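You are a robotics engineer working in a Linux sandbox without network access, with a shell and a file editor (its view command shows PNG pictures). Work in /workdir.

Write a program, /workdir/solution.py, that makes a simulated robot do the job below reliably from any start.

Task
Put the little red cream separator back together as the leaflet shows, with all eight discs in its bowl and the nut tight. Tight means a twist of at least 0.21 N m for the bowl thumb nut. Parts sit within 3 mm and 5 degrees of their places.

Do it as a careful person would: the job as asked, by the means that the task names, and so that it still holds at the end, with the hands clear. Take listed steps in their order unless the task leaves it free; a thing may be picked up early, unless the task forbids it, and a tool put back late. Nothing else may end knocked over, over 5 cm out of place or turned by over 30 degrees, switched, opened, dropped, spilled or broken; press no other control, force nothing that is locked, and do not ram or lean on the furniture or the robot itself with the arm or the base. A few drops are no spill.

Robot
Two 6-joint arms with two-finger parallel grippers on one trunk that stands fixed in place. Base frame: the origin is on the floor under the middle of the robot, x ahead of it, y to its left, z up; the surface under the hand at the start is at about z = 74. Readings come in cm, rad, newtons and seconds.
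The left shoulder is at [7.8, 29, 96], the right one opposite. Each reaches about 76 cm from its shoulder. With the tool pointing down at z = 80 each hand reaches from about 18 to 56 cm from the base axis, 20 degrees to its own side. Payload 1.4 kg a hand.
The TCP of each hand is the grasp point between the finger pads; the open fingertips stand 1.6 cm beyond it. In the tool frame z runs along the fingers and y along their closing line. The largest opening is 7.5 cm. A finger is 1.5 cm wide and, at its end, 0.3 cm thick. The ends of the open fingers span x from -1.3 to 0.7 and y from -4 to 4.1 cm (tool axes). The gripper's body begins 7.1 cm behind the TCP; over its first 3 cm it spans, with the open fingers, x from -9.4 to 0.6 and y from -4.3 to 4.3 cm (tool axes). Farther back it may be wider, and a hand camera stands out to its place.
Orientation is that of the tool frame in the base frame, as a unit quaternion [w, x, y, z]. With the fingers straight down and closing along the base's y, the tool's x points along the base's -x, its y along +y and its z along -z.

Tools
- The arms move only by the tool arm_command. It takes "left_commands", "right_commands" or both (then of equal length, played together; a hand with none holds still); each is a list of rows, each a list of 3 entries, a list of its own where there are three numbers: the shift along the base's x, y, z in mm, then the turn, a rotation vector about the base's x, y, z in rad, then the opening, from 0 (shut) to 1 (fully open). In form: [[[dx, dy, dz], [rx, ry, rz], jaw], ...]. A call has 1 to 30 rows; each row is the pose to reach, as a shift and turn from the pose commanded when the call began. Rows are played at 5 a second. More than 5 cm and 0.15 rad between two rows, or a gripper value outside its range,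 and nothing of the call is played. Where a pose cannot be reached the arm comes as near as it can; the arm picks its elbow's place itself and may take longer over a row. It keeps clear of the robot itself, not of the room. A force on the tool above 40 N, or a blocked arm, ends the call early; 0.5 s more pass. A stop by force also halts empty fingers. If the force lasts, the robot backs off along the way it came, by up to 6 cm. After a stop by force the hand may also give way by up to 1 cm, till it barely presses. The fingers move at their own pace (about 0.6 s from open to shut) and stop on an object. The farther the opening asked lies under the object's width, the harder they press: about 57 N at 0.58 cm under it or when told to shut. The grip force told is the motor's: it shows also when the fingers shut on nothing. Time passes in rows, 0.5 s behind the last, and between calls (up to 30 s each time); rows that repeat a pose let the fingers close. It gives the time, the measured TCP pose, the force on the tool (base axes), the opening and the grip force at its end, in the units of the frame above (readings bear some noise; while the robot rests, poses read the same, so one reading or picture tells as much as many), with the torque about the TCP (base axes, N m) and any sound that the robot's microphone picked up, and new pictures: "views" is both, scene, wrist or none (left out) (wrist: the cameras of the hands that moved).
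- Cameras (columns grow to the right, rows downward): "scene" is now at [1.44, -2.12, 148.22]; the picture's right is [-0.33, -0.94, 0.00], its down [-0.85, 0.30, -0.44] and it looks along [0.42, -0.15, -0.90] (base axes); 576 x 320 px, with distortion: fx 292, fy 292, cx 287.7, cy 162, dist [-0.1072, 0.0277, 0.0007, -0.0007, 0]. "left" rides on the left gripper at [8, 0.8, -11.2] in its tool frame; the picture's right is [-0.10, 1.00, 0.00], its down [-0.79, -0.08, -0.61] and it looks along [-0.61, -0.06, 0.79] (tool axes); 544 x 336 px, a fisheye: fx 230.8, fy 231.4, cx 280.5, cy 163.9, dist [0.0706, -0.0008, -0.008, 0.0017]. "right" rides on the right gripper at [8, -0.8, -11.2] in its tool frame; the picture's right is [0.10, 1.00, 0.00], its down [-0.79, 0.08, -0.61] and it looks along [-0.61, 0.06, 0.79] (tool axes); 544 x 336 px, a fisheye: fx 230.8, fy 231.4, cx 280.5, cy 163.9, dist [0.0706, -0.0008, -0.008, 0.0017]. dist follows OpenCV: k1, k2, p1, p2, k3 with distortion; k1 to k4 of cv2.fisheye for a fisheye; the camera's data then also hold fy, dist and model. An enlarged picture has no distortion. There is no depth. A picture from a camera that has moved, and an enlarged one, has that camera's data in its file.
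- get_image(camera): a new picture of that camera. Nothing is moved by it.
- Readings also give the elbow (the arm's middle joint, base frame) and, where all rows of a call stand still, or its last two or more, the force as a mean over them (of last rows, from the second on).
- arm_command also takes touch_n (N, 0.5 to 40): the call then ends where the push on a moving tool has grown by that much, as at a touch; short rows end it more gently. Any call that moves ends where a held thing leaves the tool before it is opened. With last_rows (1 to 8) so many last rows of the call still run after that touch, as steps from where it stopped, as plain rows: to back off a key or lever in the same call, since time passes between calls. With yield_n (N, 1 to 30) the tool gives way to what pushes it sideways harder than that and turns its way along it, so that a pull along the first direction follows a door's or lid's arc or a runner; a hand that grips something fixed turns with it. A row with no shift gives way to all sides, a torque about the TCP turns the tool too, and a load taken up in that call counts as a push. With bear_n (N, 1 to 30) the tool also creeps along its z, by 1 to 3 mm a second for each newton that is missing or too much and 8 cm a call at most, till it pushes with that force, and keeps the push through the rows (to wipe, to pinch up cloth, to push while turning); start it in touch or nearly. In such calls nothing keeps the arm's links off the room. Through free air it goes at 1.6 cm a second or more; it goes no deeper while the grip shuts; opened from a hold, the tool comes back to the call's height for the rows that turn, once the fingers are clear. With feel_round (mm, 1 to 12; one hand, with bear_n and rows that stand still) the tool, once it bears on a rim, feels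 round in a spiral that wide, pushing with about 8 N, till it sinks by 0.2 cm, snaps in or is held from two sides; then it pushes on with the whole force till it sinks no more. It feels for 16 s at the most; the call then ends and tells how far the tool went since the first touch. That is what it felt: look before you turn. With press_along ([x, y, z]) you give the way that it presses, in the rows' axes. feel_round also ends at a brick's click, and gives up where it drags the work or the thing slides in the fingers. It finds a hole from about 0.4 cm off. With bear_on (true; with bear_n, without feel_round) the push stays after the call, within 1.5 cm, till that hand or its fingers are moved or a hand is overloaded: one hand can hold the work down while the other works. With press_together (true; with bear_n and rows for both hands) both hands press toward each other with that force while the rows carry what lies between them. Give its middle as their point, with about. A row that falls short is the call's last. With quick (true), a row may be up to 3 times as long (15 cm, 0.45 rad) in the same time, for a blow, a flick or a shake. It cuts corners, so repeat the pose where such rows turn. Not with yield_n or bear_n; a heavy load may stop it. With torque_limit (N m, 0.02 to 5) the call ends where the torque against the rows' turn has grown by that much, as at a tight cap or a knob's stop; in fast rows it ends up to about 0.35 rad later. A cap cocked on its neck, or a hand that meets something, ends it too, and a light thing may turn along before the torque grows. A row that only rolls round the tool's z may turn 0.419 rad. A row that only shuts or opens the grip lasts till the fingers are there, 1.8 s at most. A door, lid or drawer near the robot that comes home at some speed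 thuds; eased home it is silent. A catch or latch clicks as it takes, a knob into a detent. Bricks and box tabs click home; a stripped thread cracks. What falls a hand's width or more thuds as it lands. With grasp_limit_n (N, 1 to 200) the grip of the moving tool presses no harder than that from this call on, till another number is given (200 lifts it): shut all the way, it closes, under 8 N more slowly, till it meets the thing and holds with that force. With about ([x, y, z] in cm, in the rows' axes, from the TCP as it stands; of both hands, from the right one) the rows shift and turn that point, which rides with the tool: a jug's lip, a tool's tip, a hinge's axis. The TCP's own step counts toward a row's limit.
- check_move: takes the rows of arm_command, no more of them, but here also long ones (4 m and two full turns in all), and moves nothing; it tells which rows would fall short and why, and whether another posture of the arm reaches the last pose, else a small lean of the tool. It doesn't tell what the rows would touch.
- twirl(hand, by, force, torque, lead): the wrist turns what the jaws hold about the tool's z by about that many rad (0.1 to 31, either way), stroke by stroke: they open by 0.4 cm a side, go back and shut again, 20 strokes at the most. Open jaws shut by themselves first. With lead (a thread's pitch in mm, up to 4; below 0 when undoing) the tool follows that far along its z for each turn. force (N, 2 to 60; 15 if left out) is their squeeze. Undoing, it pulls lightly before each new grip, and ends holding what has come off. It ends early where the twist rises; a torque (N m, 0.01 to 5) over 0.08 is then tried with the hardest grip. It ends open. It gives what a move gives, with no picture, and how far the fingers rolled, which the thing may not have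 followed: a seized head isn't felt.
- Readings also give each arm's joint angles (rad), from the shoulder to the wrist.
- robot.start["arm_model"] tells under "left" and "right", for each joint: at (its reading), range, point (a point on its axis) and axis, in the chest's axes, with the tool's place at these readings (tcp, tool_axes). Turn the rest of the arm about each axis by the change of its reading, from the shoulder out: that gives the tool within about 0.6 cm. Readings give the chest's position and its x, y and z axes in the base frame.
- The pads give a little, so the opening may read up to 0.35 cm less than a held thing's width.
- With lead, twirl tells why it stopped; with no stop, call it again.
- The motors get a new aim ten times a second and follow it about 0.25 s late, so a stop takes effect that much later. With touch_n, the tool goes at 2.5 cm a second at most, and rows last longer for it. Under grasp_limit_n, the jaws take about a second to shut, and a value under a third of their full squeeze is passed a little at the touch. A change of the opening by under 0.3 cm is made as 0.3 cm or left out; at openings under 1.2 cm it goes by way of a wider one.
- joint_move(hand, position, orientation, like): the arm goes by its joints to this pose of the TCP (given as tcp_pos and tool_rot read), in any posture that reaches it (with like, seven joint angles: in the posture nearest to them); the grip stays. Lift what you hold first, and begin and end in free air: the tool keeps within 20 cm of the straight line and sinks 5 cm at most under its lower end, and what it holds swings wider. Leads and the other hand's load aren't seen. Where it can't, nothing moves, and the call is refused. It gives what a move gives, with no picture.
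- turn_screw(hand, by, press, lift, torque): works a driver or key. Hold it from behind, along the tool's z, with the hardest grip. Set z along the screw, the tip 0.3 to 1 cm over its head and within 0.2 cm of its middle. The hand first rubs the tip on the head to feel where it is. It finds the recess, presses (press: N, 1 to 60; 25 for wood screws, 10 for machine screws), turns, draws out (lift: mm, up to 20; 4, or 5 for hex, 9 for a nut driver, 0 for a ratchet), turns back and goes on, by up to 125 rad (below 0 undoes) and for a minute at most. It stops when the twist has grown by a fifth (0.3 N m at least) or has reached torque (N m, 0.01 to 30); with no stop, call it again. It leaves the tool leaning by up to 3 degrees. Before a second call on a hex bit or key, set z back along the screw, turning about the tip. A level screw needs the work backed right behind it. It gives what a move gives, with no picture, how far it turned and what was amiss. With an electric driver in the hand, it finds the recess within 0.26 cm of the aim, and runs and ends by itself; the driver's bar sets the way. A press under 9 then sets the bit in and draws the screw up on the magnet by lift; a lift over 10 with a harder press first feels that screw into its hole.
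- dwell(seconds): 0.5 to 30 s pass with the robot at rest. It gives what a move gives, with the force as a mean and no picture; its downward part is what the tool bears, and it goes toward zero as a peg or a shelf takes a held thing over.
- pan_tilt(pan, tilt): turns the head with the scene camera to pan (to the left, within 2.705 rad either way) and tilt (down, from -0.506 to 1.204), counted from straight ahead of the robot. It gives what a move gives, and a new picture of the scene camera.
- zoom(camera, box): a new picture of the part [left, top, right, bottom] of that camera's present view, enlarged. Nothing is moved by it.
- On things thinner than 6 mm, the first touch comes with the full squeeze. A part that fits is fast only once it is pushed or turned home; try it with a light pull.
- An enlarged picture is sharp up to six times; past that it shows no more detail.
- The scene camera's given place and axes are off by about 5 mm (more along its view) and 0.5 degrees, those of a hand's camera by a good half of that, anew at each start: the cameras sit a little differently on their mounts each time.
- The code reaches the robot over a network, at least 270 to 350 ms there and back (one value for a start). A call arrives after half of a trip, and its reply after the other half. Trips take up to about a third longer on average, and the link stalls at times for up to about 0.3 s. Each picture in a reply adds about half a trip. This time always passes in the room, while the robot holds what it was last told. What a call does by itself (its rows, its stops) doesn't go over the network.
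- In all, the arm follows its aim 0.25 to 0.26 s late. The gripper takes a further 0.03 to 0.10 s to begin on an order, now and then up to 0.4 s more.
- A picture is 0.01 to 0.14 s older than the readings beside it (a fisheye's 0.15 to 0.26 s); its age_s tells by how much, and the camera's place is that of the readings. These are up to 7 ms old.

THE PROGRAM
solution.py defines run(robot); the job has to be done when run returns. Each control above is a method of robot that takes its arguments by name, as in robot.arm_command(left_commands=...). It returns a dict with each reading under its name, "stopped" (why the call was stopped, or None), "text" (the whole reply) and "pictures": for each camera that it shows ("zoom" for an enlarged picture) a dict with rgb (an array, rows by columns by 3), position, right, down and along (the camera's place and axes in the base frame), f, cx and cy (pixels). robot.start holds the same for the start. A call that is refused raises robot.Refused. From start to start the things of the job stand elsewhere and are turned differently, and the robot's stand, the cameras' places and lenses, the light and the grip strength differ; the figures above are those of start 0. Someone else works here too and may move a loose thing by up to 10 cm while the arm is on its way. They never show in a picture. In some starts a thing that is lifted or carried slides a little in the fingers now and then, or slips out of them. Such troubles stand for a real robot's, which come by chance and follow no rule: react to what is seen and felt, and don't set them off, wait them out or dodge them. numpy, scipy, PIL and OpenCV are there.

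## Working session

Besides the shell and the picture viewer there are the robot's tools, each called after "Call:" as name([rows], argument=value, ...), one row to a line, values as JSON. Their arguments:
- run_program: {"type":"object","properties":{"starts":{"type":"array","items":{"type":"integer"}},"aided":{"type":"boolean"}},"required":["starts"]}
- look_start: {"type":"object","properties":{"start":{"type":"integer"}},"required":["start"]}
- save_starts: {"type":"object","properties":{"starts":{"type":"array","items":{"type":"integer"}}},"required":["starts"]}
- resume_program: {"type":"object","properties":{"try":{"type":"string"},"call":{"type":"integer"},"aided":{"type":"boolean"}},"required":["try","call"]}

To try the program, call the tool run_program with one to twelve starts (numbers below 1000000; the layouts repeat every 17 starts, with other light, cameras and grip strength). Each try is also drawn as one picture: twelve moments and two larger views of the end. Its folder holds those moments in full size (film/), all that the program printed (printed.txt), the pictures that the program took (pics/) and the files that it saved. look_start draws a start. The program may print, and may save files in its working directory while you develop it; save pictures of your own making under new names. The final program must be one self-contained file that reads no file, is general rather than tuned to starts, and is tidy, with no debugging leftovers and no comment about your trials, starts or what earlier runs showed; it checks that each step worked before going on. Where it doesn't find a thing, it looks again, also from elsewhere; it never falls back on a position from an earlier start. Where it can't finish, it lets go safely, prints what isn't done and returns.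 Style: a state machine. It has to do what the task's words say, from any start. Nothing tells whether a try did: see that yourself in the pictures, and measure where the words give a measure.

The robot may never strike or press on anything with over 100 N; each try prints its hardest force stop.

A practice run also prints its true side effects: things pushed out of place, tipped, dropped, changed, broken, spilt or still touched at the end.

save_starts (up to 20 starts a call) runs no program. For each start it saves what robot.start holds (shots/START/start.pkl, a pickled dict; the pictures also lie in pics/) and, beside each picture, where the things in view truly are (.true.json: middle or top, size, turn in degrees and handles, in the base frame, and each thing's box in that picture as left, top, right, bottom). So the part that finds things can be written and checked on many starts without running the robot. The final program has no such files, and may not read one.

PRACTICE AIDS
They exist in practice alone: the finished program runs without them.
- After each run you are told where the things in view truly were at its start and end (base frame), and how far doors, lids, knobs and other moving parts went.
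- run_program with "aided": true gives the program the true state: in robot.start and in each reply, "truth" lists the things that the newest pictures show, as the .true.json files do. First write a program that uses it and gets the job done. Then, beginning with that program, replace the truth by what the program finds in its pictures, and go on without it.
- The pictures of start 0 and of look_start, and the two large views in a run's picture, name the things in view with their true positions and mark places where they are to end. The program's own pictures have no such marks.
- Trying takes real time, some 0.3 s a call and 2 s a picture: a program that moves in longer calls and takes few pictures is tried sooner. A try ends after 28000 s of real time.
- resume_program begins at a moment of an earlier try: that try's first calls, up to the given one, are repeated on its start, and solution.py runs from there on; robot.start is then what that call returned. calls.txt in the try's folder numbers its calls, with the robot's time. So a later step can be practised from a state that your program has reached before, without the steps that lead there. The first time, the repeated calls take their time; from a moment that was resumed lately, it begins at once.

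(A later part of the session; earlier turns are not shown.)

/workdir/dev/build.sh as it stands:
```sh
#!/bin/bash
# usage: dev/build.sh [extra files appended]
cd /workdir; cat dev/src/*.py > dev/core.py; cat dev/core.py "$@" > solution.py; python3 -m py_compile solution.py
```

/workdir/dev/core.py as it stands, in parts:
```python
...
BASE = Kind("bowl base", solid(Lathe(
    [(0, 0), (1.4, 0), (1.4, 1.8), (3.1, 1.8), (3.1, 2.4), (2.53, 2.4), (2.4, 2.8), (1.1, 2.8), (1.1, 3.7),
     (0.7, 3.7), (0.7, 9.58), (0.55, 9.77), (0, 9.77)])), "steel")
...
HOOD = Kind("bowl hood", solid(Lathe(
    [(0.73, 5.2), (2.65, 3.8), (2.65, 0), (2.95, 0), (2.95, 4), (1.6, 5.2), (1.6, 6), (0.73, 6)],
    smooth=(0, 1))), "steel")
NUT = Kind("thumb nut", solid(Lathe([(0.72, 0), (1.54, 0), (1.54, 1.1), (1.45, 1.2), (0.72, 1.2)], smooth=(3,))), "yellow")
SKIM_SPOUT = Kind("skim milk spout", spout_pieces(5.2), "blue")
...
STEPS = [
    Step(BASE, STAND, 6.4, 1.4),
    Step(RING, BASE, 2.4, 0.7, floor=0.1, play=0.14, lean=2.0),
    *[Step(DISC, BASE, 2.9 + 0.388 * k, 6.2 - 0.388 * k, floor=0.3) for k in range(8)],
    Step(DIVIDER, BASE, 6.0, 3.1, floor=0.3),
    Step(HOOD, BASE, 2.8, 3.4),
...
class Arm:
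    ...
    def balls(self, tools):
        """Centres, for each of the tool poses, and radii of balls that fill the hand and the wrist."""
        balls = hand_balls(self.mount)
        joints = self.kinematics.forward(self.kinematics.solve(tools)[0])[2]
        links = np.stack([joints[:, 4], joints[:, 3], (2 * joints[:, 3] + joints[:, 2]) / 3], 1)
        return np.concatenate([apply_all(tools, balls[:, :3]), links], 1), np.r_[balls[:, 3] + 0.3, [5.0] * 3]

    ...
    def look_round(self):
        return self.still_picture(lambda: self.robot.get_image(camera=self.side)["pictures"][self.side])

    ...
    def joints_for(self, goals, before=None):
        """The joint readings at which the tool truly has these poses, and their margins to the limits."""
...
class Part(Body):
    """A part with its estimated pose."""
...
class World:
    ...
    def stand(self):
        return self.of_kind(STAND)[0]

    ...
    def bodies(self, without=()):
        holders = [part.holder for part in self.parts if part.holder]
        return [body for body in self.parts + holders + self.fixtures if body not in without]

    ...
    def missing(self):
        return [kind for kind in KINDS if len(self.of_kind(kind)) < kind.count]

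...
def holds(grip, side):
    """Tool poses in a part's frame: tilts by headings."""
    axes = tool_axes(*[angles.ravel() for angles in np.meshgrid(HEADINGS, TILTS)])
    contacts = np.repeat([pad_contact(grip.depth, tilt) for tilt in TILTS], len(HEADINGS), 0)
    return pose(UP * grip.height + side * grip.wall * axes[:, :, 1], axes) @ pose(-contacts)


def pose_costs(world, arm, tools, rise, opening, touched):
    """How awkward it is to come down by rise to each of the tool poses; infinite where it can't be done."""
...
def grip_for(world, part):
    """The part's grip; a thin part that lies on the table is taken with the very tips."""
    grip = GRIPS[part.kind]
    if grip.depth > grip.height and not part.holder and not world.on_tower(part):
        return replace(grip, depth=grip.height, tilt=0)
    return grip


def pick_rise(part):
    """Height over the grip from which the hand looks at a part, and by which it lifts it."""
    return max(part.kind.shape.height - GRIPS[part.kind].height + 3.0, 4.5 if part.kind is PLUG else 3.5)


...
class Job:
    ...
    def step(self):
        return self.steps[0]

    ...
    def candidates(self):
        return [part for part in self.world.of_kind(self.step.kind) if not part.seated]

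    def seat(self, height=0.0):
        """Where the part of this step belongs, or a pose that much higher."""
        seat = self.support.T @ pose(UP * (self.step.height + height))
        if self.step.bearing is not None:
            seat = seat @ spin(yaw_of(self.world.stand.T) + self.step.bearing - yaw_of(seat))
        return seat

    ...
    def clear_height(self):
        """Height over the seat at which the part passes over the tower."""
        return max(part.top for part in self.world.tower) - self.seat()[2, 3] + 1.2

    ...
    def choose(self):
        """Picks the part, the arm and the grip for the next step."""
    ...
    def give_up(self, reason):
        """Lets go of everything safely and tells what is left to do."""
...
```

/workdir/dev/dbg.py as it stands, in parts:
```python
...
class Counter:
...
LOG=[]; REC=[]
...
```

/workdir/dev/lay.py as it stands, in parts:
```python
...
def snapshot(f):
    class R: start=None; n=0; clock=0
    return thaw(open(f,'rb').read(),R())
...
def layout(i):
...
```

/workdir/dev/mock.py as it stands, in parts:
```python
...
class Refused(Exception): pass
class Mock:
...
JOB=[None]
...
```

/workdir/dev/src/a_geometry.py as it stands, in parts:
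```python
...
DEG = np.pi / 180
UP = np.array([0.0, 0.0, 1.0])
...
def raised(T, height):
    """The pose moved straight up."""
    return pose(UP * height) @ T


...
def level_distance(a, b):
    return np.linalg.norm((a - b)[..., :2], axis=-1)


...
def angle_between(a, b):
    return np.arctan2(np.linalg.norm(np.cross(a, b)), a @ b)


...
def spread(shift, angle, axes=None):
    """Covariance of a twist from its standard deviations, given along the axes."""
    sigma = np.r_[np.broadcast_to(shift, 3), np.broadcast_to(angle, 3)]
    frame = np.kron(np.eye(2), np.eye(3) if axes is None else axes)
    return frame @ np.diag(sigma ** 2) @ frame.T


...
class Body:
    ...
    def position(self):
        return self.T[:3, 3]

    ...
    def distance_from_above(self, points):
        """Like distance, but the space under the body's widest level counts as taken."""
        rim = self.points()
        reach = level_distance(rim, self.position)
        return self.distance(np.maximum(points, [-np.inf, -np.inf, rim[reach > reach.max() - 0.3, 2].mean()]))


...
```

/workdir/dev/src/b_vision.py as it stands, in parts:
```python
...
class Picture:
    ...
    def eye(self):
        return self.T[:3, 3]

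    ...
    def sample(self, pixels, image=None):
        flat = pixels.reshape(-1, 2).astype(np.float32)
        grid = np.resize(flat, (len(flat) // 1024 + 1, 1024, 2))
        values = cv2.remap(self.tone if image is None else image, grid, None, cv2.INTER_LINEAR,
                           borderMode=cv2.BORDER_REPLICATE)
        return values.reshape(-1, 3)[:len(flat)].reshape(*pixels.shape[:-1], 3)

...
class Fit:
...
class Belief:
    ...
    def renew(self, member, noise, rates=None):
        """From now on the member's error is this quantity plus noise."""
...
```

```bash
cd /workdir/dev; cat > fault.py <<'EOF'
# random fault injection in the mock: looks for crashes and endless loops in the trouble states
exec(open('/workdir/dev/mock.py').read().split("if __name__")[0])
import random
DEEP=False
def faulty(seed):
    rnd=random.Random(seed); LOG.clear(); job=layout(seed%17); del job.take_over; w=job.world; JOB[0]=job
    for a in w.arms: a.commanded=a.read.copy()
    for p in w.parts: w.belief.renew(p,spread(.1,.01))
    job.steps=[s for s in STEPS if s.kind in(BASE,HOOD,NUT,SKIM_SPOUT)]
    m=Mock(job); m.turn=30; r=Counter(m); job.robot=r; r.start=m.start
    for a in w.arms: a.robot=r
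    cmd=m.arm_command; P=.04 if seed%2 else .1
    def arm_command(**k):
        x=rnd.random()
        if x<P/4: raise Refused('no')
        rep=cmd(**k); side='left' if 'left_commands' in k else 'right'
        if x<P/2: rep['stopped']='force'
        elif x<P and m.jaw0(k) and not w.bracing.keys()&{a for a in w.arms if a.side==side}: rep['stopped']='the held thing left the tool'; m.w[side]=rep[side+'_width']=0
        return rep
    m.jaw0=lambda k:(k.get('left_commands') or k.get('right_commands'))[-1][2]==0
    m.arm_command=arm_command
    real=match
    globals()['match']=lambda *a,**k:(real(*a,**k) if r.n not in blind else Fit(np.zeros(6),np.eye(6),.1,300))
    blind={n+d for n in rnd.sample(range(600),20) for d in range(rnd.choice((1,1,4)))}
    class Hd:
        def look(s,c,wd): return w.arms[0].look_round()
    w.head=Hd(); home={p.kind:p.T.copy() for p in w.parts}
    def find_in(pics,c,reach):
        if rnd.random()<.8: return False
        for k in w.missing():
            p=Part(k,home[k].copy()); w.parts.append(p); w.belief.renew(p,spread(.1,.01))
        return True
    w.find_in=find_in; w.find_tower=lambda:rnd.random()<.7
    state=job.choose; seen=set(); end='ok'; n=0
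    try:
        while state and n<400:
            n+=1; seen.add(state.__name__); LOG.append(state.__name__)
            try: state=state()
            except Slipped: state=job.recover
            except (Blocked,Refused): state=job.back_off if job.steps else None
            except Failure as f: end='fail'; state=job.give_up(f)
    except Exception: end=traceback.format_exc()[-900:]
    globals()['match']=real
    open(f'fault{seed}.txt','w').write('\n'.join(LOG))
    return seed,end,n,sorted(seen-{'choose','approach','grasp','lift','carry','align','aim','insert','release','verify','next_step'})
if __name__=='__main__':
    os.chdir('/tmp/mock'); import multiprocessing as mp
    for r in mp.Pool(2).imap(faulty,[int(a) for a in sys.argv[1:]]): print(*r,flush=True)
EOF
time OMP_NUM_THREADS=1 timeout 500 python3 fault.py 0 1 2 3 4 5 6 7 8 9
```

```text
0 fail 90 ['back_off', 'brace', 'look_around', 'look_elsewhere', 'reach_nut', 'recover', 'screw', 'tighten']
1 fail 106 ['back_off', 'brace', 'look_around', 'look_elsewhere', 'reach_nut', 'recover', 'screw', 'tighten', 'unscrew']
2 fail 70 ['back_off', 'brace', 'reach_nut', 'recover', 'screw', 'tighten', 'unscrew']
3 fail 80 ['back_off', 'brace', 'reach_nut', 'recover', 'screw', 'tighten', 'unscrew']
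4 fail 94 ['back_off', 'brace', 'look_around', 'look_elsewhere', 'reach_nut', 'recover', 'screw', 'tighten', 'unscrew']
5 fail 94 ['back_off', 'brace', 'reach_nut', 'recover', 'screw', 'tighten', 'unscrew']
6 fail 104 ['back_off', 'brace', 'look_around', 'look_closely', 'look_elsewhere', 'reach_nut', 'recover', 'screw', 'tighten', 'unscrew']
7 fail 91 ['back_off', 'brace', 'reach_nut', 'recover', 'screw', 'tighten', 'unscrew']
8 fail 121 ['back_off', 'brace', 'look_around', 'look_elsewhere', 'reach_nut', 'recover', 'screw', 'tighten', 'unscrew']
Stopped: the thumb nut can't be reached.  Not done: thumb nut, skim milk spout
Stopped: the thumb nut keeps slipping out of the fingers.  Not done: thumb nut, skim milk spout
Stopped: the thumb nut can't be reached.  Not done: thumb nut, skim milk spout
Stopped: the thumb nut can't be reached.  Not done: thumb nut, skim milk spout
Stopped: the thumb nut can't be reached.  Not done: thumb nut, skim milk spout
9 fail 102 ['back_off', 'brace', 'look_around', 'look_elsewhere', 'reach_nut', 'recover', 'screw', 'tighten', 'unscrew']
real	2m51.068s
user	5m14.432s
sys	0m2.496s
```

```bash
cd /workdir; dev/build.sh dev/dbg.py dev/x10.py; cp -r dev/src dev/src_v7
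```

```text
(no output)
```

Call:
run_program(starts=[17,18,19,20,21,23,25,26,27,30,31,33], aided=true)

```text
start 17: the program ran to its end; ended at 382 s after 152 calls; force stops 0; side effects: none; picture: runs/027_start17/film.png
truly, at the start (base frame, cm): separator stand middle [41.0, -10.0, 79.4], turned -90.0 degrees; bowl base middle [49.5, 3.0, 80.0], turned -90.0 degrees; bowl ring middle [50.0, 11.5, 76.1], turned -90.0 degrees; cone disc middle [27.0, 3.5, 76.7], turned -90.0 degrees; cone disc middle [27.0, 11.5, 76.7], turned -90.0 degrees; cone disc middle [27.0, 19.5, 76.7], turned -90.0 degrees; cone disc middle [27.0, 27.5, 76.7], turned -90.0 degrees; cone disc middle [34.5, 3.5, 76.7], turned -90.0 degrees; cone disc middle [34.5, 11.5, 76.7], turned -90.0 degrees; cone disc middle [34.5, 19.5, 76.7], turned -90.0 degrees; cone disc middle [34.5, 27.5, 76.7], turned -90.0 degrees; dividing disc middle [42.2, 11.5, 77.2], turned -90.0 degrees; bowl hood middle [48.5, 29.8, 77.9], turned -52.0 degrees; skim milk spout middle [28.5, -28.1, 77.5], turned -90.0 degrees; cream spout middle [40.5, -28.1, 77.0], turned -90.0 degrees; float chamber middle [25.1, -46.7, 77.0], turned -132.0 degrees
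truly, at the end (base frame, cm): separator stand middle [41.0, -10.0, 79.4], turned -90.0 degrees; bowl base middle [41.0, -10.0, 86.2], turned -111.0 degrees; bowl ring middle [41.0, -10.0, 83.9], turned -51.0 degrees; cone disc middle [41.0, -9.9, 85.2], turned -73.0 degrees; cone disc middle [41.0, -9.9, 86.0], turned -73.0 degrees; cone disc middle [27.0, 19.5, 76.7], turned -90.0 degrees; cone disc middle [27.0, 27.5, 76.7], turned -90.0 degrees; cone disc middle [40.9, -9.9, 84.8], turned -104.0 degrees; cone disc middle [41.0, -10.0, 85.6], turned -118.0 degrees; cone disc middle [41.0, -9.9, 86.4], turned -117.0 degrees; cone disc middle [34.5, 27.5, 76.7], turned -90.0 degrees; dividing disc middle [42.2, 11.5, 77.2], turned -90.0 degrees; bowl hood middle [48.5, 29.8, 77.9], turned -52.0 degrees; skim milk spout middle [28.5, -28.1, 77.5], turned -90.0 degrees; cream spout middle [40.5, -28.1, 77.0], turned -90.0 degrees; float chamber middle [25.1, -46.7, 77.0], turned -132.0 degrees
Stopped: no arm can bring the cone disc to its place.  Not done: cone disc, cone disc, cone disc, dividing disc, bowl hood, thumb nut, skim milk spout, cream spout, float chamber, float, tank, plug
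FAILURE no arm can bring the cone disc to its place | step 7 setbacks 2 real 1634 s

start 18: the program ran to its end; ended at 333 s after 133 calls; force stops 0; side effects: none; picture: runs/027_start18/film.png
truly, at the start (base frame, cm): separator stand middle [49.7, -0.8, 79.4], turned -89.0 degrees; bowl base middle [57.9, 12.4, 80.0], turned -89.0 degrees; bowl ring middle [58.3, 20.9, 76.1], turned -89.0 degrees; cone disc middle [35.4, 12.5, 76.7], turned -89.0 degrees; cone disc middle [35.3, 20.5, 76.7], turned -89.0 degrees; cone disc middle [35.1, 28.5, 76.7], turned -89.0 degrees; cone disc middle [35.0, 36.5, 76.7], turned -89.0 degrees; cone disc middle [42.9, 12.6, 76.7], turned -89.0 degrees; cone disc middle [42.8, 20.6, 76.7], turned -89.0 degrees; cone disc middle [42.6, 28.6, 76.7], turned -89.0 degrees; cone disc middle [42.5, 36.6, 76.7], turned -89.0 degrees; dividing disc middle [50.5, 20.7, 77.2], turned -89.0 degrees; bowl hood middle [58.5, 33.4, 77.9], turned -79.0 degrees; skim milk spout middle [37.5, -19.1, 77.5], turned -89.0 degrees; cream spout middle [49.5, -18.8, 77.0], turned -89.0 degrees; float chamber middle [34.0, -43.7, 77.0], turned 33.0 degrees
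truly, at the end (base frame, cm): separator stand middle [49.7, -0.8, 79.4], turned -89.0 degrees; bowl base middle [49.6, -0.7, 86.2], turned -111.0 degrees; bowl ring middle [49.6, -0.8, 83.9], turned -55.0 degrees; cone disc middle [49.6, -0.7, 85.2], turned -105.0 degrees; cone disc middle [49.6, -0.7, 86.0], turned -108.0 degrees; cone disc middle [35.1, 28.5, 76.7], turned -89.0 degrees; cone disc middle [35.0, 36.5, 76.7], turned -89.0 degrees; cone disc middle [49.6, -0.7, 84.8], turned -108.0 degrees; cone disc middle [49.6, -0.7, 85.6], turned -115.0 degrees; cone disc middle [42.6, 28.6, 76.7], turned -89.0 degrees; cone disc middle [42.5, 36.6, 76.7], turned -89.0 degrees; dividing disc middle [50.5, 20.7, 77.2], turned -89.0 degrees; bowl hood middle [58.5, 33.4, 77.9], turned -79.0 degrees; skim milk spout middle [37.5, -19.1, 77.5], turned -89.0 degrees; cream spout middle [49.5, -18.8, 77.0], turned -89.0 degrees; float chamber middle [34.0, -43.7, 77.0], turned 33.0 degrees
Stopped: no arm can bring the cone disc to its place.  Not done: cone disc, cone disc, cone disc, cone disc, dividing disc, bowl hood, thumb nut, skim milk spout, cream spout, float chamber, float, tank, plug
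FAILURE no arm can bring the cone disc to its place | step 6 setbacks 2 real 1433 s

start 19: the program ran to its end; ended at 335 s after 132 calls; force stops 0; side effects: none; picture: runs/027_start19/film.png
truly, at the start (base frame, cm): separator stand middle [44.9, -10.5, 79.4], turned -90.0 degrees; bowl base middle [53.5, 2.5, 80.0], turned -90.0 degrees; bowl ring middle [54.0, 11.0, 76.1], turned -90.0 degrees; cone disc middle [31.0, 3.1, 76.7], turned -90.0 degrees; cone disc middle [31.0, 11.1, 76.7], turned -90.0 degrees; cone disc middle [31.1, 19.1, 76.7], turned -90.0 degrees; cone disc middle [31.1, 27.1, 76.7], turned -90.0 degrees; cone disc middle [38.5, 3.0, 76.7], turned -90.0 degrees; cone disc middle [38.5, 11.0, 76.7], turned -90.0 degrees; cone disc middle [38.6, 19.0, 76.7], turned -90.0 degrees; cone disc middle [38.6, 27.0, 76.7], turned -90.0 degrees; dividing disc middle [46.2, 11.0, 77.2], turned -90.0 degrees; bowl hood middle [60.1, 21.4, 77.7], turned -163.0 degrees; skim milk spout middle [32.3, -28.5, 77.5], turned -90.0 degrees; cream spout middle [44.3, -28.6, 77.0], turned -90.0 degrees; float chamber middle [30.0, -49.8, 77.0], turned -36.0 degrees
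truly, at the end (base frame, cm): separator stand middle [44.9, -10.5, 79.4], turned -90.0 degrees; bowl base middle [44.9, -10.5, 86.2], turned -101.0 degrees; bowl ring middle [44.9, -10.5, 83.9], turned -51.0 degrees; cone disc middle [44.9, -10.5, 85.2], turned -112.0 degrees; cone disc middle [31.0, 11.1, 76.7], turned -90.0 degrees; cone disc middle [31.1, 19.1, 76.7], turned -90.0 degrees; cone disc middle [31.1, 27.1, 76.7], turned -90.0 degrees; cone disc middle [44.9, -10.5, 84.8], turned -111.0 degrees; cone disc middle [44.9, -10.5, 85.6], turned -112.0 degrees; cone disc middle [38.6, 19.0, 76.7], turned -90.0 degrees; cone disc middle [38.6, 27.0, 76.7], turned -90.0 degrees; dividing disc middle [46.2, 11.0, 77.2], turned -90.0 degrees; bowl hood middle [60.1, 21.4, 77.7], turned -163.0 degrees; skim milk spout middle [32.3, -28.5, 77.5], turned -90.0 degrees; cream spout middle [44.3, -28.6, 77.0], turned -90.0 degrees; float chamber middle [30.0, -49.8, 77.0], turned -36.0 degrees
Stopped: no arm can bring the cone disc to its place.  Not done: cone disc, cone disc, cone disc, cone disc, cone disc, dividing disc, bowl hood, thumb nut, skim milk spout, cream spout, float chamber, float, tank, plug
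FAILURE no arm can bring the cone disc to its place | step 5 setbacks 1 real 1400 s

start 20: the program ran to its end; ended at 263 s after 102 calls; force stops 0; side effects: none; picture: runs/027_start20/film.png
truly, at the start (base frame, cm): separator stand middle [40.0, -17.5, 79.4], turned -89.0 degrees; bowl base middle [48.3, -4.4, 80.0], turned -89.0 degrees; bowl ring middle [48.7, 4.1, 76.1], turned -89.0 degrees; cone disc middle [25.8, -4.2, 76.7], turned -89.0 degrees; cone disc middle [25.7, 3.8, 76.7], turned -89.0 degrees; cone disc middle [25.6, 11.8, 76.7], turned -89.0 degrees; cone disc middle [25.5, 19.8, 76.7], turned -89.0 degrees; cone disc middle [33.3, -4.1, 76.7], turned -89.0 degrees; cone disc middle [33.2, 3.9, 76.7], turned -89.0 degrees; cone disc middle [33.1, 11.9, 76.7], turned -89.0 degrees; cone disc middle [33.0, 19.9, 76.7], turned -89.0 degrees; dividing disc middle [40.9, 4.0, 77.2], turned -89.0 degrees; bowl hood middle [54.4, 20.7, 77.8], turned -180.0 degrees; skim milk spout middle [27.7, -35.7, 77.5], turned -89.0 degrees; cream spout middle [39.7, -35.5, 77.0], turned -89.0 degrees; float chamber middle [27.5, -56.8, 77.0], turned -104.0 degrees
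truly, at the end (base frame, cm): separator stand middle [40.0, -17.5, 79.4], turned -89.0 degrees; bowl base middle [40.0, -17.4, 86.2], turned -98.0 degrees; bowl ring middle [40.0, -17.4, 83.9], turned -157.0 degrees; cone disc middle [40.0, -17.5, 85.2], turned -135.0 degrees; cone disc middle [25.7, 3.8, 76.7], turned -89.0 degrees; cone disc middle [25.6, 11.8, 76.7], turned -89.0 degrees; cone disc middle [25.5, 19.8, 76.7], turned -89.0 degrees; cone disc middle [40.0, -17.4, 84.8], turned -106.0 degrees; cone disc middle [40.0, -17.5, 85.6], turned -118.0 degrees; cone disc middle [33.1, 11.9, 76.7], turned -89.0 degrees; cone disc middle [33.0, 19.9, 76.7], turned -89.0 degrees; dividing disc middle [40.9, 4.0, 77.2], turned -89.0 degrees; bowl hood middle [54.4, 20.7, 77.8], turned -180.0 degrees; skim milk spout middle [27.7, -35.7, 77.5], turned -89.0 degrees; cream spout middle [39.7, -35.5, 77.0], turned -89.0 degrees; float chamber middle [27.5, -56.8, 77.0], turned -104.0 degrees
Stopped: no arm can bring the cone disc to its place.  Not done: cone disc, cone disc, cone disc, cone disc, cone disc, dividing disc, bowl hood, thumb nut, skim milk spout, cream spout, float chamber, float, tank, plug
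FAILURE no arm can bring the cone disc to its place | step 5 setbacks 0 real 1006 s

start 21: the program ran to its end; ended at 792 s after 308 calls; force stops 0; side effects: none; picture: runs/027_start21/film.png
truly, at the start (base frame, cm): separator stand middle [46.0, -10.0, 79.4], turned -90.0 degrees; bowl base middle [54.5, 3.0, 80.0], turned -90.0 degrees; bowl ring middle [55.0, 11.5, 76.1], turned -90.0 degrees; cone disc middle [32.0, 3.5, 76.7], turned -90.0 degrees; cone disc middle [32.0, 11.5, 76.7], turned -90.0 degrees; cone disc middle [32.0, 19.5, 76.7], turned -90.0 degrees; cone disc middle [32.0, 27.5, 76.7], turned -90.0 degrees; cone disc middle [39.5, 3.5, 76.7], turned -90.0 degrees; cone disc middle [39.5, 11.5, 76.7], turned -90.0 degrees; cone disc middle [39.5, 19.5, 76.7], turned -90.0 degrees; cone disc middle [39.5, 27.5, 76.7], turned -90.0 degrees; dividing disc middle [47.2, 11.5, 77.2], turned -90.0 degrees; bowl hood middle [50.8, 30.3, 77.9], turned -15.0 degrees; skim milk spout middle [33.5, -28.0, 77.5], turned -90.0 degrees; cream spout middle [45.5, -28.0, 77.0], turned -90.0 degrees; float chamber middle [31.8, -47.6, 77.0], turned -5.0 degrees
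truly, at the end (base frame, cm): separator stand middle [46.0, -10.0, 79.4], turned -90.0 degrees; bowl base middle [46.0, -10.0, 86.2], turned -116.0 degrees; bowl ring middle [46.0, -9.9, 83.9], turned -55.0 degrees; bowl hood middle [46.1, -10.0, 87.2], turned -94.0 degrees; skim milk spout middle [33.5, -28.0, 77.5], turned -90.0 degrees; cream spout middle [45.5, -28.0, 77.0], turned -90.0 degrees; float chamber middle [31.8, -47.6, 77.0], turned -5.0 degrees; float middle [56.0, -23.0, 76.1], turned -90.0 degrees; milk tank middle [50.5, -46.5, 79.2], turned -90.0 degrees; tank stopper middle [56.0, -32.5, 79.8], turned -90.0 degrees; bowl thumb nut middle [16.1, 0.3, 6.0], turned 95.0 degrees
Stopped: the thumb nut is not found.  Not done: thumb nut, skim milk spout, cream spout, float chamber, float, tank, plug
FAILURE the thumb nut is not found | step 12 setbacks 5 real 3468 s

start 23: the program ran to its end; ended at 1353 s after 527 calls; force stops 0; side effects: none; picture: runs/027_start23/film.png
truly, at the start (base frame, cm): separator stand middle [46.0, -20.0, 79.4], turned -90.0 degrees; bowl base middle [50.6, -7.4, 79.8], turned 144.0 degrees; bowl ring middle [55.0, 1.5, 76.1], turned -90.0 degrees; cone disc middle [32.0, -6.5, 76.7], turned -90.0 degrees; cone disc middle [32.0, 1.5, 76.7], turned -90.0 degrees; cone disc middle [32.0, 9.5, 76.7], turned -90.0 degrees; cone disc middle [32.0, 17.5, 76.7], turned -90.0 degrees; cone disc middle [39.5, -6.5, 76.7], turned -90.0 degrees; cone disc middle [39.5, 1.5, 76.7], turned -90.0 degrees; cone disc middle [39.5, 9.5, 76.7], turned -90.0 degrees; cone disc middle [39.5, 17.5, 76.7], turned -90.0 degrees; dividing disc middle [47.2, 1.5, 77.2], turned -90.0 degrees; bowl hood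 middle [49.9, 10.5, 77.9], turned -113.0 degrees; skim milk spout middle [33.5, -38.0, 77.5], turned -90.0 degrees; cream spout middle [45.5, -38.0, 77.0], turned -90.0 degrees; float chamber middle [32.3, -63.4, 77.0], turned -116.0 degrees
truly, at the end (base frame, cm): separator stand middle [46.1, -20.1, 79.4], turned -90.0 degrees; bowl base middle [46.1, -20.1, 86.2], turned 110.0 degrees; bowl ring middle [46.1, -20.1, 83.9], turned -165.0 degrees; bowl hood middle [46.2, -20.2, 87.1], turned -145.0 degrees; skim milk spout middle [44.4, -17.4, 85.8], turned 121.0 degrees; cream spout middle [44.5, -22.6, 89.8], turned -121.0 degrees; float chamber middle [46.1, -19.8, 93.3], turned -55.0 degrees; milk tank middle [46.1, -19.8, 99.1], turned 125.0 degrees; tank stopper middle [46.1, -19.8, 100.8], turned -70.0 degrees; bowl thumb nut middle [46.1, -20.1, 90.7], turned -133.0 degrees
done | step 19 setbacks 10 real 9467 s

start 25: the program ran to its end; ended at 1461 s after 555 calls; force stops 0; side effects: none; picture: runs/027_start25/film.png
truly, at the start (base frame, cm): separator stand middle [40.3, -14.7, 79.4], turned -88.0 degrees; bowl base middle [42.8, -0.6, 79.8], turned 91.0 degrees; bowl ring middle [48.7, 7.1, 76.1], turned -88.0 degrees; cone disc middle [25.9, -1.6, 76.7], turned -88.0 degrees; cone disc middle [25.7, 6.4, 76.7], turned -88.0 degrees; cone disc middle [25.4, 14.4, 76.7], turned -88.0 degrees; cone disc middle [25.2, 22.4, 76.7], turned -88.0 degrees; cone disc middle [33.4, -1.4, 76.7], turned -88.0 degrees; cone disc middle [33.2, 6.6, 76.7], turned -88.0 degrees; cone disc middle [32.9, 14.6, 76.7], turned -88.0 degrees; cone disc middle [32.7, 22.6, 76.7], turned -88.0 degrees; dividing disc middle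 [40.9, 6.9, 77.2], turned -88.0 degrees; bowl hood middle [51.3, 16.2, 77.9], turned 178.0 degrees; skim milk spout middle [28.4, -33.1, 77.5], turned -88.0 degrees; cream spout middle [40.4, -32.7, 77.0], turned -88.0 degrees; float chamber middle [29.1, -56.7, 77.0], turned 81.0 degrees
truly, at the end (base frame, cm): separator stand middle [40.4, -14.8, 79.4], turned -88.0 degrees; bowl base middle [40.4, -14.8, 86.2], turned 67.0 degrees; bowl ring middle [40.4, -14.8, 83.9], turned -165.0 degrees; cone disc middle [40.4, -14.9, 85.2], turned -129.0 degrees; cone disc middle [40.5, -14.9, 86.0], turned -133.0 degrees; cone disc middle [40.5, -14.9, 86.7], turned -135.0 degrees; cone disc middle [40.5, -14.8, 87.5], turned -145.0 degrees; cone disc middle [40.5, -14.8, 84.8], turned -118.0 degrees; cone disc middle [40.5, -14.9, 85.6], turned -134.0 degrees; cone disc middle [40.4, -14.9, 86.3], turned -133.0 degrees; cone disc middle [40.5, -14.8, 87.1], turned -145.0 degrees; dividing disc middle [40.5, -14.8, 88.4], turned -118.0 degrees; bowl hood middle [40.5, -14.9, 87.1], turned 152.0 degrees; skim milk spout middle [38.9, -12.1, 85.8], turned 122.0 degrees; cream spout middle [39.0, -17.3, 89.8], turned -119.0 degrees; float chamber middle [40.6, -14.5, 93.3], turned 152.0 degrees
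done | step 19 setbacks 10 real 10114 s

start 26: the program ran to its end; ended at 313 s after 117 calls; force stops 0; side effects: none; picture: runs/027_start26/film.png
truly, at the start (base frame, cm): separator stand middle [41.0, -20.0, 79.4], turned -90.0 degrees; bowl base middle [49.5, -7.0, 80.0], turned -90.0 degrees; bowl ring middle [50.0, 1.5, 76.1], turned -90.0 degrees; cone disc middle [27.0, -6.5, 76.7], turned -90.0 degrees; cone disc middle [27.0, 1.5, 76.7], turned -90.0 degrees; cone disc middle [27.0, 9.5, 76.7], turned -90.0 degrees; cone disc middle [27.0, 17.5, 76.7], turned -90.0 degrees; cone disc middle [34.5, -6.5, 76.7], turned -90.0 degrees; cone disc middle [34.5, 1.5, 76.7], turned -90.0 degrees; cone disc middle [34.5, 9.5, 76.7], turned -90.0 degrees; cone disc middle [34.5, 17.5, 76.7], turned -90.0 degrees; dividing disc middle [42.2, 1.5, 77.2], turned -90.0 degrees; bowl hood middle [49.8, 15.4, 77.9], turned 11.0 degrees; skim milk spout middle [28.5, -38.1, 77.5], turned -90.0 degrees; cream spout middle [40.5, -38.1, 77.0], turned -90.0 degrees; float chamber middle [28.1, -66.4, 76.8], turned -1.0 degrees
truly, at the end (base frame, cm): separator stand middle [41.0, -20.0, 79.4], turned -90.0 degrees; bowl base middle [41.0, -20.0, 86.2], turned -101.0 degrees; bowl ring middle [41.0, -20.0, 83.9], turned -161.0 degrees; cone disc middle [41.0, -20.0, 85.2], turned -131.0 degrees; cone disc middle [41.0, -20.0, 86.0], turned -129.0 degrees; cone disc middle [27.0, 9.5, 76.7], turned -90.0 degrees; cone disc middle [27.0, 17.5, 76.7], turned -90.0 degrees; cone disc middle [41.0, -20.0, 84.8], turned -93.0 degrees; cone disc middle [41.0, -20.0, 85.6], turned -120.0 degrees; cone disc middle [34.5, 9.5, 76.7], turned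 -90.0 degrees; cone disc middle [34.5, 17.5, 76.7], turned -90.0 degrees; dividing disc middle [42.2, 1.5, 77.2], turned -90.0 degrees; bowl hood middle [49.8, 15.4, 77.9], turned 11.0 degrees; skim milk spout middle [28.5, -38.1, 77.5], turned -90.0 degrees; cream spout middle [40.5, -38.1, 77.0], turned -90.0 degrees; float chamber middle [28.1, -66.4, 76.8], turned -1.0 degrees
Stopped: no arm can bring the cone disc to its place.  Not done: cone disc, cone disc, cone disc, cone disc, dividing disc, bowl hood, thumb nut, skim milk spout, cream spout, float chamber, float, tank, plug
FAILURE no arm can bring the cone disc to its place | step 6 setbacks 0 real 1291 s

start 27: the program ran to its end; ended at 1527 s after 597 calls; force stops 0; side effects: none; picture: runs/027_start27/film.png
truly, at the start (base frame, cm): separator stand middle [41.0, -15.0, 79.4], turned -90.0 degrees; bowl base middle [49.5, -2.0, 80.0], turned -90.0 degrees; bowl ring middle [50.0, 6.5, 76.1], turned -90.0 degrees; cone disc middle [27.0, -1.5, 76.7], turned -90.0 degrees; cone disc middle [27.0, 6.5, 76.7], turned -90.0 degrees; cone disc middle [27.0, 14.5, 76.7], turned -90.0 degrees; cone disc middle [27.0, 22.5, 76.7], turned -90.0 degrees; cone disc middle [34.5, -1.5, 76.7], turned -90.0 degrees; cone disc middle [34.5, 6.5, 76.7], turned -90.0 degrees; cone disc middle [34.5, 14.5, 76.7], turned -90.0 degrees; cone disc middle [34.5, 22.5, 76.7], turned -90.0 degrees; dividing disc middle [42.2, 6.5, 77.2], turned -90.0 degrees; bowl hood middle [47.1, 15.8, 77.9], turned -11.0 degrees; skim milk spout middle [28.5, -33.0, 77.5], turned -90.0 degrees; cream spout middle [40.5, -33.0, 77.0], turned -90.0 degrees; float chamber middle [29.6, -61.4, 76.8],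 turned -58.0 degrees
truly, at the end (base frame, cm): separator stand middle [41.1, -15.1, 79.4], turned -90.0 degrees; bowl base middle [41.2, -15.2, 86.2], turned -116.0 degrees; bowl ring middle [41.1, -15.1, 83.9], turned -170.0 degrees; bowl hood middle [41.2, -15.2, 87.1], turned -41.0 degrees; skim milk spout middle [39.6, -12.4, 85.8], turned 121.0 degrees; cream spout middle [39.7, -17.6, 89.8], turned -120.0 degrees; float chamber middle [41.2, -14.9, 93.3], turned 30.0 degrees; milk tank middle [41.2, -15.0, 99.1], turned -36.0 degrees; tank stopper middle [57.7, -38.7, 75.3], turned -93.0 degrees; bowl thumb nut middle [41.2, -15.2, 90.7], turned 120.0 degrees
Stopped: the plug does not go onto its seat.  Not done: plug
FAILURE the plug does not go onto its seat | step 18 setbacks 20 real 9955 s

start 30: the program ran to its end; ended at 1536 s after 605 calls; force stops 0; side effects: none; picture: runs/027_start30/film.png
truly, at the start (base frame, cm): separator stand middle [45.4, -5.1, 79.4], turned -90.0 degrees; bowl base middle [54.0, 7.8, 80.0], turned -90.0 degrees; bowl ring middle [54.6, 16.3, 76.1], turned -90.0 degrees; cone disc middle [31.5, 8.5, 76.7], turned -90.0 degrees; cone disc middle [31.6, 16.5, 76.7], turned -90.0 degrees; cone disc middle [31.7, 24.5, 76.7], turned -90.0 degrees; cone disc middle [31.7, 32.5, 76.7], turned -90.0 degrees; cone disc middle [39.0, 8.4, 76.7], turned -90.0 degrees; cone disc middle [39.1, 16.4, 76.7], turned -90.0 degrees; cone disc middle [39.2, 24.4, 76.7], turned -90.0 degrees; cone disc middle [39.2, 32.4, 76.7], turned -90.0 degrees; dividing disc middle [46.8, 16.4, 77.2], turned -90.0 degrees; bowl hood middle [59.1, 31.5, 77.9], turned 123.0 degrees; skim milk spout middle [32.8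, -23.1, 77.5], turned -90.0 degrees; cream spout middle [44.8, -23.2, 77.0], turned -90.0 degrees; float chamber middle [31.6, -45.1, 77.0], turned 180.0 degrees
truly, at the end (base frame, cm): separator stand middle [45.5, -5.2, 79.4], turned -91.0 degrees; bowl base middle [45.5, -5.2, 86.2], turned -144.0 degrees; bowl ring middle [45.4, -5.1, 83.9], turned -48.0 degrees; cone disc middle [45.5, -5.2, 85.2], turned -124.0 degrees; cone disc middle [45.5, -5.2, 86.0], turned -141.0 degrees; cone disc middle [45.5, -5.1, 86.7], turned -141.0 degrees; cone disc middle [45.5, -5.2, 84.8], turned -140.0 degrees; cone disc middle [45.5, -5.2, 85.6], turned -142.0 degrees; cone disc middle [45.5, -5.2, 86.3], turned -152.0 degrees; cone disc middle [45.5, -5.1, 87.1], turned 174.0 degrees; dividing disc middle [45.5, -5.1, 88.4], turned -130.0 degrees; bowl hood middle [45.5, -5.2, 87.1], turned 84.0 degrees; skim milk spout middle [32.8, -23.1, 77.5], turned -90.0 degrees; cream spout middle [44.8, -23.2, 77.0], turned -90.0 degrees; float chamber middle [31.7, -45.2, 77.0], turned 180.0 degrees; float middle [55.4, -18.2, 76.1], turned -90.0 degrees
Stopped: the thumb nut keeps slipping out of the fingers.  Not done: thumb nut, skim milk spout, cream spout, float chamber, float, tank, plug
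FAILURE the thumb nut keeps slipping out of the fingers | step 12 setbacks 21 real 14845 s

start 31: the program ran to its end; ended at 928 s after 375 calls; force stops 0; side effects: none; picture: runs/027_start31/film.png
truly, at the start (base frame, cm): separator stand middle [51.0, -15.0, 79.4], turned -90.0 degrees; bowl base middle [52.7, -1.4, 79.8], turned 90.0 degrees; bowl ring middle [60.0, 6.5, 76.1], turned -90.0 degrees; cone disc middle [37.0, -1.5, 76.7], turned -90.0 degrees; cone disc middle [37.0, 6.5, 76.7], turned -90.0 degrees; cone disc middle [37.0, 14.5, 76.7], turned -90.0 degrees; cone disc middle [37.0, 22.5, 76.7], turned -90.0 degrees; cone disc middle [44.5, -1.5, 76.7], turned -90.0 degrees; cone disc middle [44.5, 6.5, 76.7], turned -90.0 degrees; cone disc middle [44.5, 14.5, 76.7], turned -90.0 degrees; cone disc middle [44.5, 22.5, 76.7], turned -90.0 degrees; dividing disc middle [52.2, 6.5, 77.2], turned -90.0 degrees; bowl hood middle [56.2, 14.6, 77.9], turned 85.0 degrees; skim milk spout middle [38.5, -33.0, 77.5], turned -90.0 degrees; cream spout middle [50.5, -33.0, 77.0], turned -90.0 degrees; float chamber middle [38.4, -57.7, 77.0], turned 91.0 degrees
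truly, at the end (base frame, cm): separator stand middle [51.0, -15.0, 79.4], turned -90.0 degrees; bowl base middle [51.1, -15.0, 86.2], turned 77.0 degrees; bowl ring middle [51.1, -14.9, 83.9], turned -65.0 degrees; bowl hood middle [51.0, -15.0, 87.1], turned 55.0 degrees; skim milk spout middle [38.5, -33.0, 77.5], turned -90.0 degrees; cream spout middle [50.5, -33.0, 77.0], turned -90.0 degrees; float chamber middle [38.4, -57.7, 77.0], turned 91.0 degrees; float middle [64.0, -30.7, 76.1], turned -96.0 degrees; milk tank middle [54.9, -61.4, 79.1], turned -113.0 degrees; tank stopper middle [61.0, -37.5, 79.8], turned -90.0 degrees
Stopped: the thumb nut is not found.  Not done: thumb nut, skim milk spout, cream spout, float chamber, float, tank, plug
FAILURE the thumb nut is not found | step 12 setbacks 9 real 3751 s

start 33: the program ran to its end; ended at 367 s after 138 calls; force stops 0; side effects: none; picture: runs/027_start33/film.png
truly, at the start (base frame, cm): separator stand middle [51.0, -5.0, 79.4], turned -90.0 degrees; bowl base middle [55.2, 7.8, 79.8], turned -126.0 degrees; bowl ring middle [60.0, 16.5, 76.1], turned -90.0 degrees; cone disc middle [37.0, 8.5, 76.7], turned -90.0 degrees; cone disc middle [37.0, 16.5, 76.7], turned -90.0 degrees; cone disc middle [37.0, 24.5, 76.7], turned -90.0 degrees; cone disc middle [37.0, 32.5, 76.7], turned -90.0 degrees; cone disc middle [44.5, 8.5, 76.7], turned -90.0 degrees; cone disc middle [44.5, 16.5, 76.7], turned -90.0 degrees; cone disc middle [44.5, 24.5, 76.7], turned -90.0 degrees; cone disc middle [44.5, 32.5, 76.7], turned -90.0 degrees; dividing disc middle [52.2, 16.5, 77.2], turned -90.0 degrees; bowl hood middle [65.9, 28.6, 77.8], turned -150.0 degrees; skim milk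 spout middle [38.5, -23.1, 77.5], turned -90.0 degrees; cream spout middle [50.5, -23.1, 77.0], turned -90.0 degrees; float chamber middle [36.2, -42.8, 77.0], turned -25.0 degrees
truly, at the end (base frame, cm): separator stand middle [51.0, -5.0, 79.4], turned -90.0 degrees; bowl base middle [50.9, -5.0, 86.2], turned -147.0 degrees; bowl ring middle [51.0, -5.0, 83.9], turned -55.0 degrees; cone disc middle [50.9, -5.0, 85.2], turned -110.0 degrees; cone disc middle [50.9, -5.0, 86.0], turned -125.0 degrees; cone disc middle [37.0, 24.5, 76.7], turned -90.0 degrees; cone disc middle [37.0, 32.5, 76.7], turned -90.0 degrees; cone disc middle [50.9, -5.0, 84.8], turned -111.0 degrees; cone disc middle [50.9, -5.0, 85.6], turned -115.0 degrees; cone disc middle [44.5, 24.5, 76.7], turned -90.0 degrees; cone disc middle [44.5, 32.5, 76.7], turned -90.0 degrees; dividing disc middle [52.2, 16.5, 77.2], turned -90.0 degrees; bowl hood middle [65.9, 28.6, 77.8], turned -150.0 degrees; skim milk spout middle [38.5, -23.1, 77.5], turned -90.0 degrees; cream spout middle [50.5, -23.1, 77.0], turned -90.0 degrees; float chamber middle [36.2, -42.8, 77.0], turned -25.0 degrees
Stopped: no arm can bring the cone disc to its place.  Not done: cone disc, cone disc, cone disc, cone disc, dividing disc, bowl hood, thumb nut, skim milk spout, cream spout, float chamber, float, tank, plug
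FAILURE no arm can bring the cone disc to its place | step 6 setbacks 1 real 1546 s
```

```bash
cd /workdir; for s in 17 18 19 20 21 23 25 26 27 30 31 33; do echo "== $s"; grep -h "setback\|BLOCKED\|SOUND\|ROUTE\|STOP" runs/027_start$s/log.txt | grep -v "torque grew" | cut -c1-170 | head -24; done
```

```text
== 17
  [95 242s] setback does not go onto its seat
  [106 268s] setback does not go onto its seat
== 18
  [60 157s] setback does not go onto its seat
  [86 217s] setback does not go onto its seat
== 19
  [57 152s] setback does not sit right
== 20
== 21
  [85 223s] setback does not go onto its seat
  [113 294s] setback does not go onto its seat
  [252 650s] setback can't be gripped
  [256 659s] setback is not where it was
   [283] SOUND heard: thud, thud
   [283] STOP stopped in row 11 (left hand): the held thing left the tool; the commanded pose is now the measured one
  [283 728s] setback keeps slipping out of the fingers
== 23
  [149 372s] setback does not go onto its seat
  [156 386s] setback does not go onto its seat
  [162 397s] setback does not go onto its seat
  [185 448s] setback does not go onto its seat
  [444 1152s] setback is not where it was
  [477 1235s] setback does not go onto its seat
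  [500 1291s] setback does not go onto its seat
  [504 1300s] setback does not go onto its seat
  [509 1312s] setback does not go onto its seat
  [514 1323s] setback does not go onto its seat
== 25
  [65 172s] setback does not go onto its seat
  [183 473s] setback does not go onto its seat
  [193 494s] setback does not go onto its seat
  [200 510s] setback does not go onto its seat
  [207 526s] setback does not go onto its seat
  [214 541s] setback does not go onto its seat
  [221 557s] setback does not go onto its seat
  [228 572s] setback does not go onto its seat
  [234 587s] setback does not go onto its seat
  [242 603s] setback does not go onto its seat
== 26
== 27
  [55 142s] setback does not sit right
  [172 425s] setback does not go onto its seat
  [182 445s] setback does not go onto its seat
  [186 452s] setback does not go onto its seat
  [190 459s] setback does not go onto its seat
  [196 470s] setback does not go onto its seat
  [237 566s] setback does not go onto its seat
  [450 1161s] setback is not where it was
  [535 1380s] setback does not go onto its seat
  [538 1386s] setback does not go onto its seat
  [544 1400s] setback does not go onto its seat
  [549 1412s] setback does not go onto its seat
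  [555 1425s] setback does not go onto its seat
  [561 1440s] setback does not go onto its seat
  [565 1448s] setback does not go onto its seat
  [570 1459s] setback does not go onto its seat
  [575 1470s] setback does not go onto its seat
  [578 1476s] setback does not go onto its seat
  [583 1486s] setback does not go onto its seat
  [587 1494s] setback does not go onto its seat
== 30
  [101 260s] setback does not go onto its seat
  [108 275s] setback does not go onto its seat
  [131 333s] setback does not go onto its seat
  [196 494s] setback does not go onto its seat
  [203 510s] setback does not go onto its seat
  [208 519s] setback does not go onto its seat
  [215 534s] setback does not go onto its seat
  [222 549s] setback does not go onto its seat
  [245 604s] setback does not go onto its seat
   [469] STOP stopped in row 1 (right hand): the held thing left the tool; the commanded pose is now the measured one
  [469 1200s] setback keeps slipping out of the fingers
   [485] STOP stopped in row 10 (right hand): the held thing left the tool; the commanded pose is now the measured one
  [485 1246s] setback keeps slipping out of the fingers
   [493] STOP stopped in row 6 (right hand): the held thing left the tool; the commanded pose is now the measured one
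  [493 1268s] setback keeps slipping out of the fingers
   [502] STOP stopped in row 5 (right hand): the held thing left the tool; the commanded pose is now the measured one
  [502 1294s] setback keeps slipping out of the fingers
   [515] STOP stopped in row 21 (right hand): the held thing left the tool; the commanded pose is now the measured one
  [515 1325s] setback keeps slipping out of the fingers
   [528] STOP stopped in row 21 (right hand): the held thing left the tool; the commanded pose is now the measured one
  [528 1356s] setback keeps slipping out of the fingers
   [540] STOP stopped in row 18 (right hand): the held thing left the tool; the commanded pose is now the measured one
  [540 1384s] setback keeps slipping out of the fingers
   [553] STOP stopped in row 15 (right hand): the held thing left the tool; the commanded pose is now the measured one
== 31
  [56 147s] setback does not sit right
  [123 317s] setback does not go onto its seat
  [209 524s] setback is not held fit for its seat
  [248 621s] setback does not go onto its seat
  [255 636s] setback does not go onto its seat
  [263 650s] setback does not go onto its seat
  [291 718s] setback does not go onto its seat
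  [298 733s] setback does not go onto its seat
   [348] SOUND heard: thud
  [352 865s] setback is not seen on its seat
== 33
  [107 288s] setback does not go onto its seat
```

```bash
cd /workdir/dev; cat > t30.py <<'EOF'
exec(open('/workdir/dev/lay.py').read())
for s in (20,26,17):
    f=sorted(glob.glob(f'/workdir/runs/027_start{s}/s*choose.bin'))[-1]; job=snapshot(f); w=job.world
    print(f,[(p.kind.name,p.position.round(2),round(angle_between(p.axis,UP)/DEG,1)) for p in w.tower])
    part=min(job.candidates(), key=lambda part: level_distance(part.position, w.stand.position)); print('part',part.position,part.holder is not None)
    grip=grip_for(w,part); step=job.step; lowest=step.floor+grip.depth-grip.height; print(grip,lowest,job.clear_height())
    for arm in w.arms:
        tools=holds(grip,1)
        picks=pose_costs(w,arm,part.T@tools,pick_rise(part),grip.opening,[part,part.holder])
        puts=pose_costs(w,arm,job.seat(lowest)@tools,job.clear_height()-lowest+.5,grip.opening,w.tower+[part])
        print(arm.side,picks.min(1).round(1),puts.min(1).round(1))
        T=job.seat(lowest)@tools; m=arm.joints_for(T)[1]; m2=arm.joints_for(raised(T,job.clear_height()-lowest+.5))[1]; ok=np.minimum(m,m2)>.03; print(ok.sum())
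        if ok.any():
            c,r=arm.balls(T[ok])
            for b in w.bodies():
                g=(b.distance_from_above(c)-r).min(-1)
                if g.max()<.5: print('  body',getattr(b,'kind',None) and b.kind.name,b.position,g.max())
EOF
OMP_NUM_THREADS=1 python3 t30.py
```

```text
/workdir/runs/027_start20/s0098_5-choose.bin [('stand', array([ 39.53, -17.8 ,  74.88]), np.float64(0.2)), ('bowl base', array([ 39.52, -17.78,  81.39]), np.float64(0.6)), ('bowl ring', array([ 39.53, -17.75,  83.78]), np.float64(0.5)), ('cone disc', array([ 39.46, -17.8 ,  84.32]), np.float64(0.3)), ('cone disc', array([ 39.49, -17.84,  84.73]), np.float64(1.0)), ('cone disc', array([ 39.47, -17.83,  85.15]), np.float64(0.8))]
part [ 62.39 -24.92  74.91] False
Grip(height=0.11, depth=0.11, width=4.84, opening=6.2, force=15, wall=0.0, tilt=0) 0.3 6.9110930654438905
left [inf inf inf inf inf inf inf inf inf inf inf inf inf] [inf inf inf inf inf inf inf 0.5 0.  0.  0.  0.  0. ]
58
right [inf inf inf inf inf inf inf inf inf inf inf inf inf] [0.3 0.  0.  0.  0.  0.  0.  0.  0.  0.  0.  0.  0. ]
271
/workdir/runs/027_start26/s0113_6-choose.bin [('stand', array([ 40.44, -19.78,  74.88]), np.float64(0.1)), ('bowl base', array([ 40.48, -19.76,  81.32]), np.float64(0.2)), ('bowl ring', array([ 40.47, -19.81,  83.77]), np.float64(0.3)), ('cone disc', array([ 40.42, -19.79,  84.27]), np.float64(0.2)), ('cone disc', array([ 40.45, -19.79,  84.69]), np.float64(0.5)), ('cone disc', array([ 40.46, -19.79,  85.09]), np.float64(0.4)), ('cone disc', array([ 40.45, -19.77,  85.48]), np.float64(0.4))]
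part [ 64.22 -31.88  75.14] False
Grip(height=0.11, depth=0.11, width=4.84, opening=6.2, force=15, wall=0.0, tilt=0) 0.3 6.520100315997721
left [inf inf inf inf inf inf inf inf inf inf inf inf inf] [inf inf inf inf inf inf inf inf 0.1 0.  0.  0.  0. ]
45
right [inf inf inf inf inf inf inf inf inf inf inf inf inf] [0.4 0.  0.  0.  0.  0.  0.  0.  0.  0.  0.  0.  0. ]
269
/workdir/runs/027_start17/s0148_7-choose.bin [('stand', array([ 40.99, -10.19,  74.89]), np.float64(0.1)), ('bowl base', array([ 40.94, -10.17,  81.37]), np.float64(0.5)), ('bowl ring', array([ 40.98, -10.18,  83.79]), np.float64(0.0)), ('cone disc', array([ 40.91, -10.1 ,  84.29]), np.float64(0.2)), ('cone disc', array([ 40.9 , -10.1 ,  84.69]), np.float64(0.5)), ('cone disc', array([ 40.88, -10.08,  85.11]), np.float64(0.5)), ('cone disc', array([ 40.9 , -10.13,  85.49]), np.float64(0.4)), ('cone disc', array([ 40.89, -10.09,  85.87]), np.float64(0.5))]
part [ 63.66 -31.81  74.97] False
Grip(height=0.11, depth=0.11, width=4.84, opening=6.2, force=15, wall=0.0, tilt=0) 0.3 6.133791486222717
left [inf inf inf inf inf inf inf inf inf inf inf inf inf] [inf inf inf inf inf  0.  0.  0.  0.  0.  0.  0.  0.]
104
right [inf inf inf inf inf inf inf inf inf inf inf inf inf] [1.3 0.1 0.  0.  0.  0.  0.  0.  0.  0.  0.  0.  0. ]
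264
```

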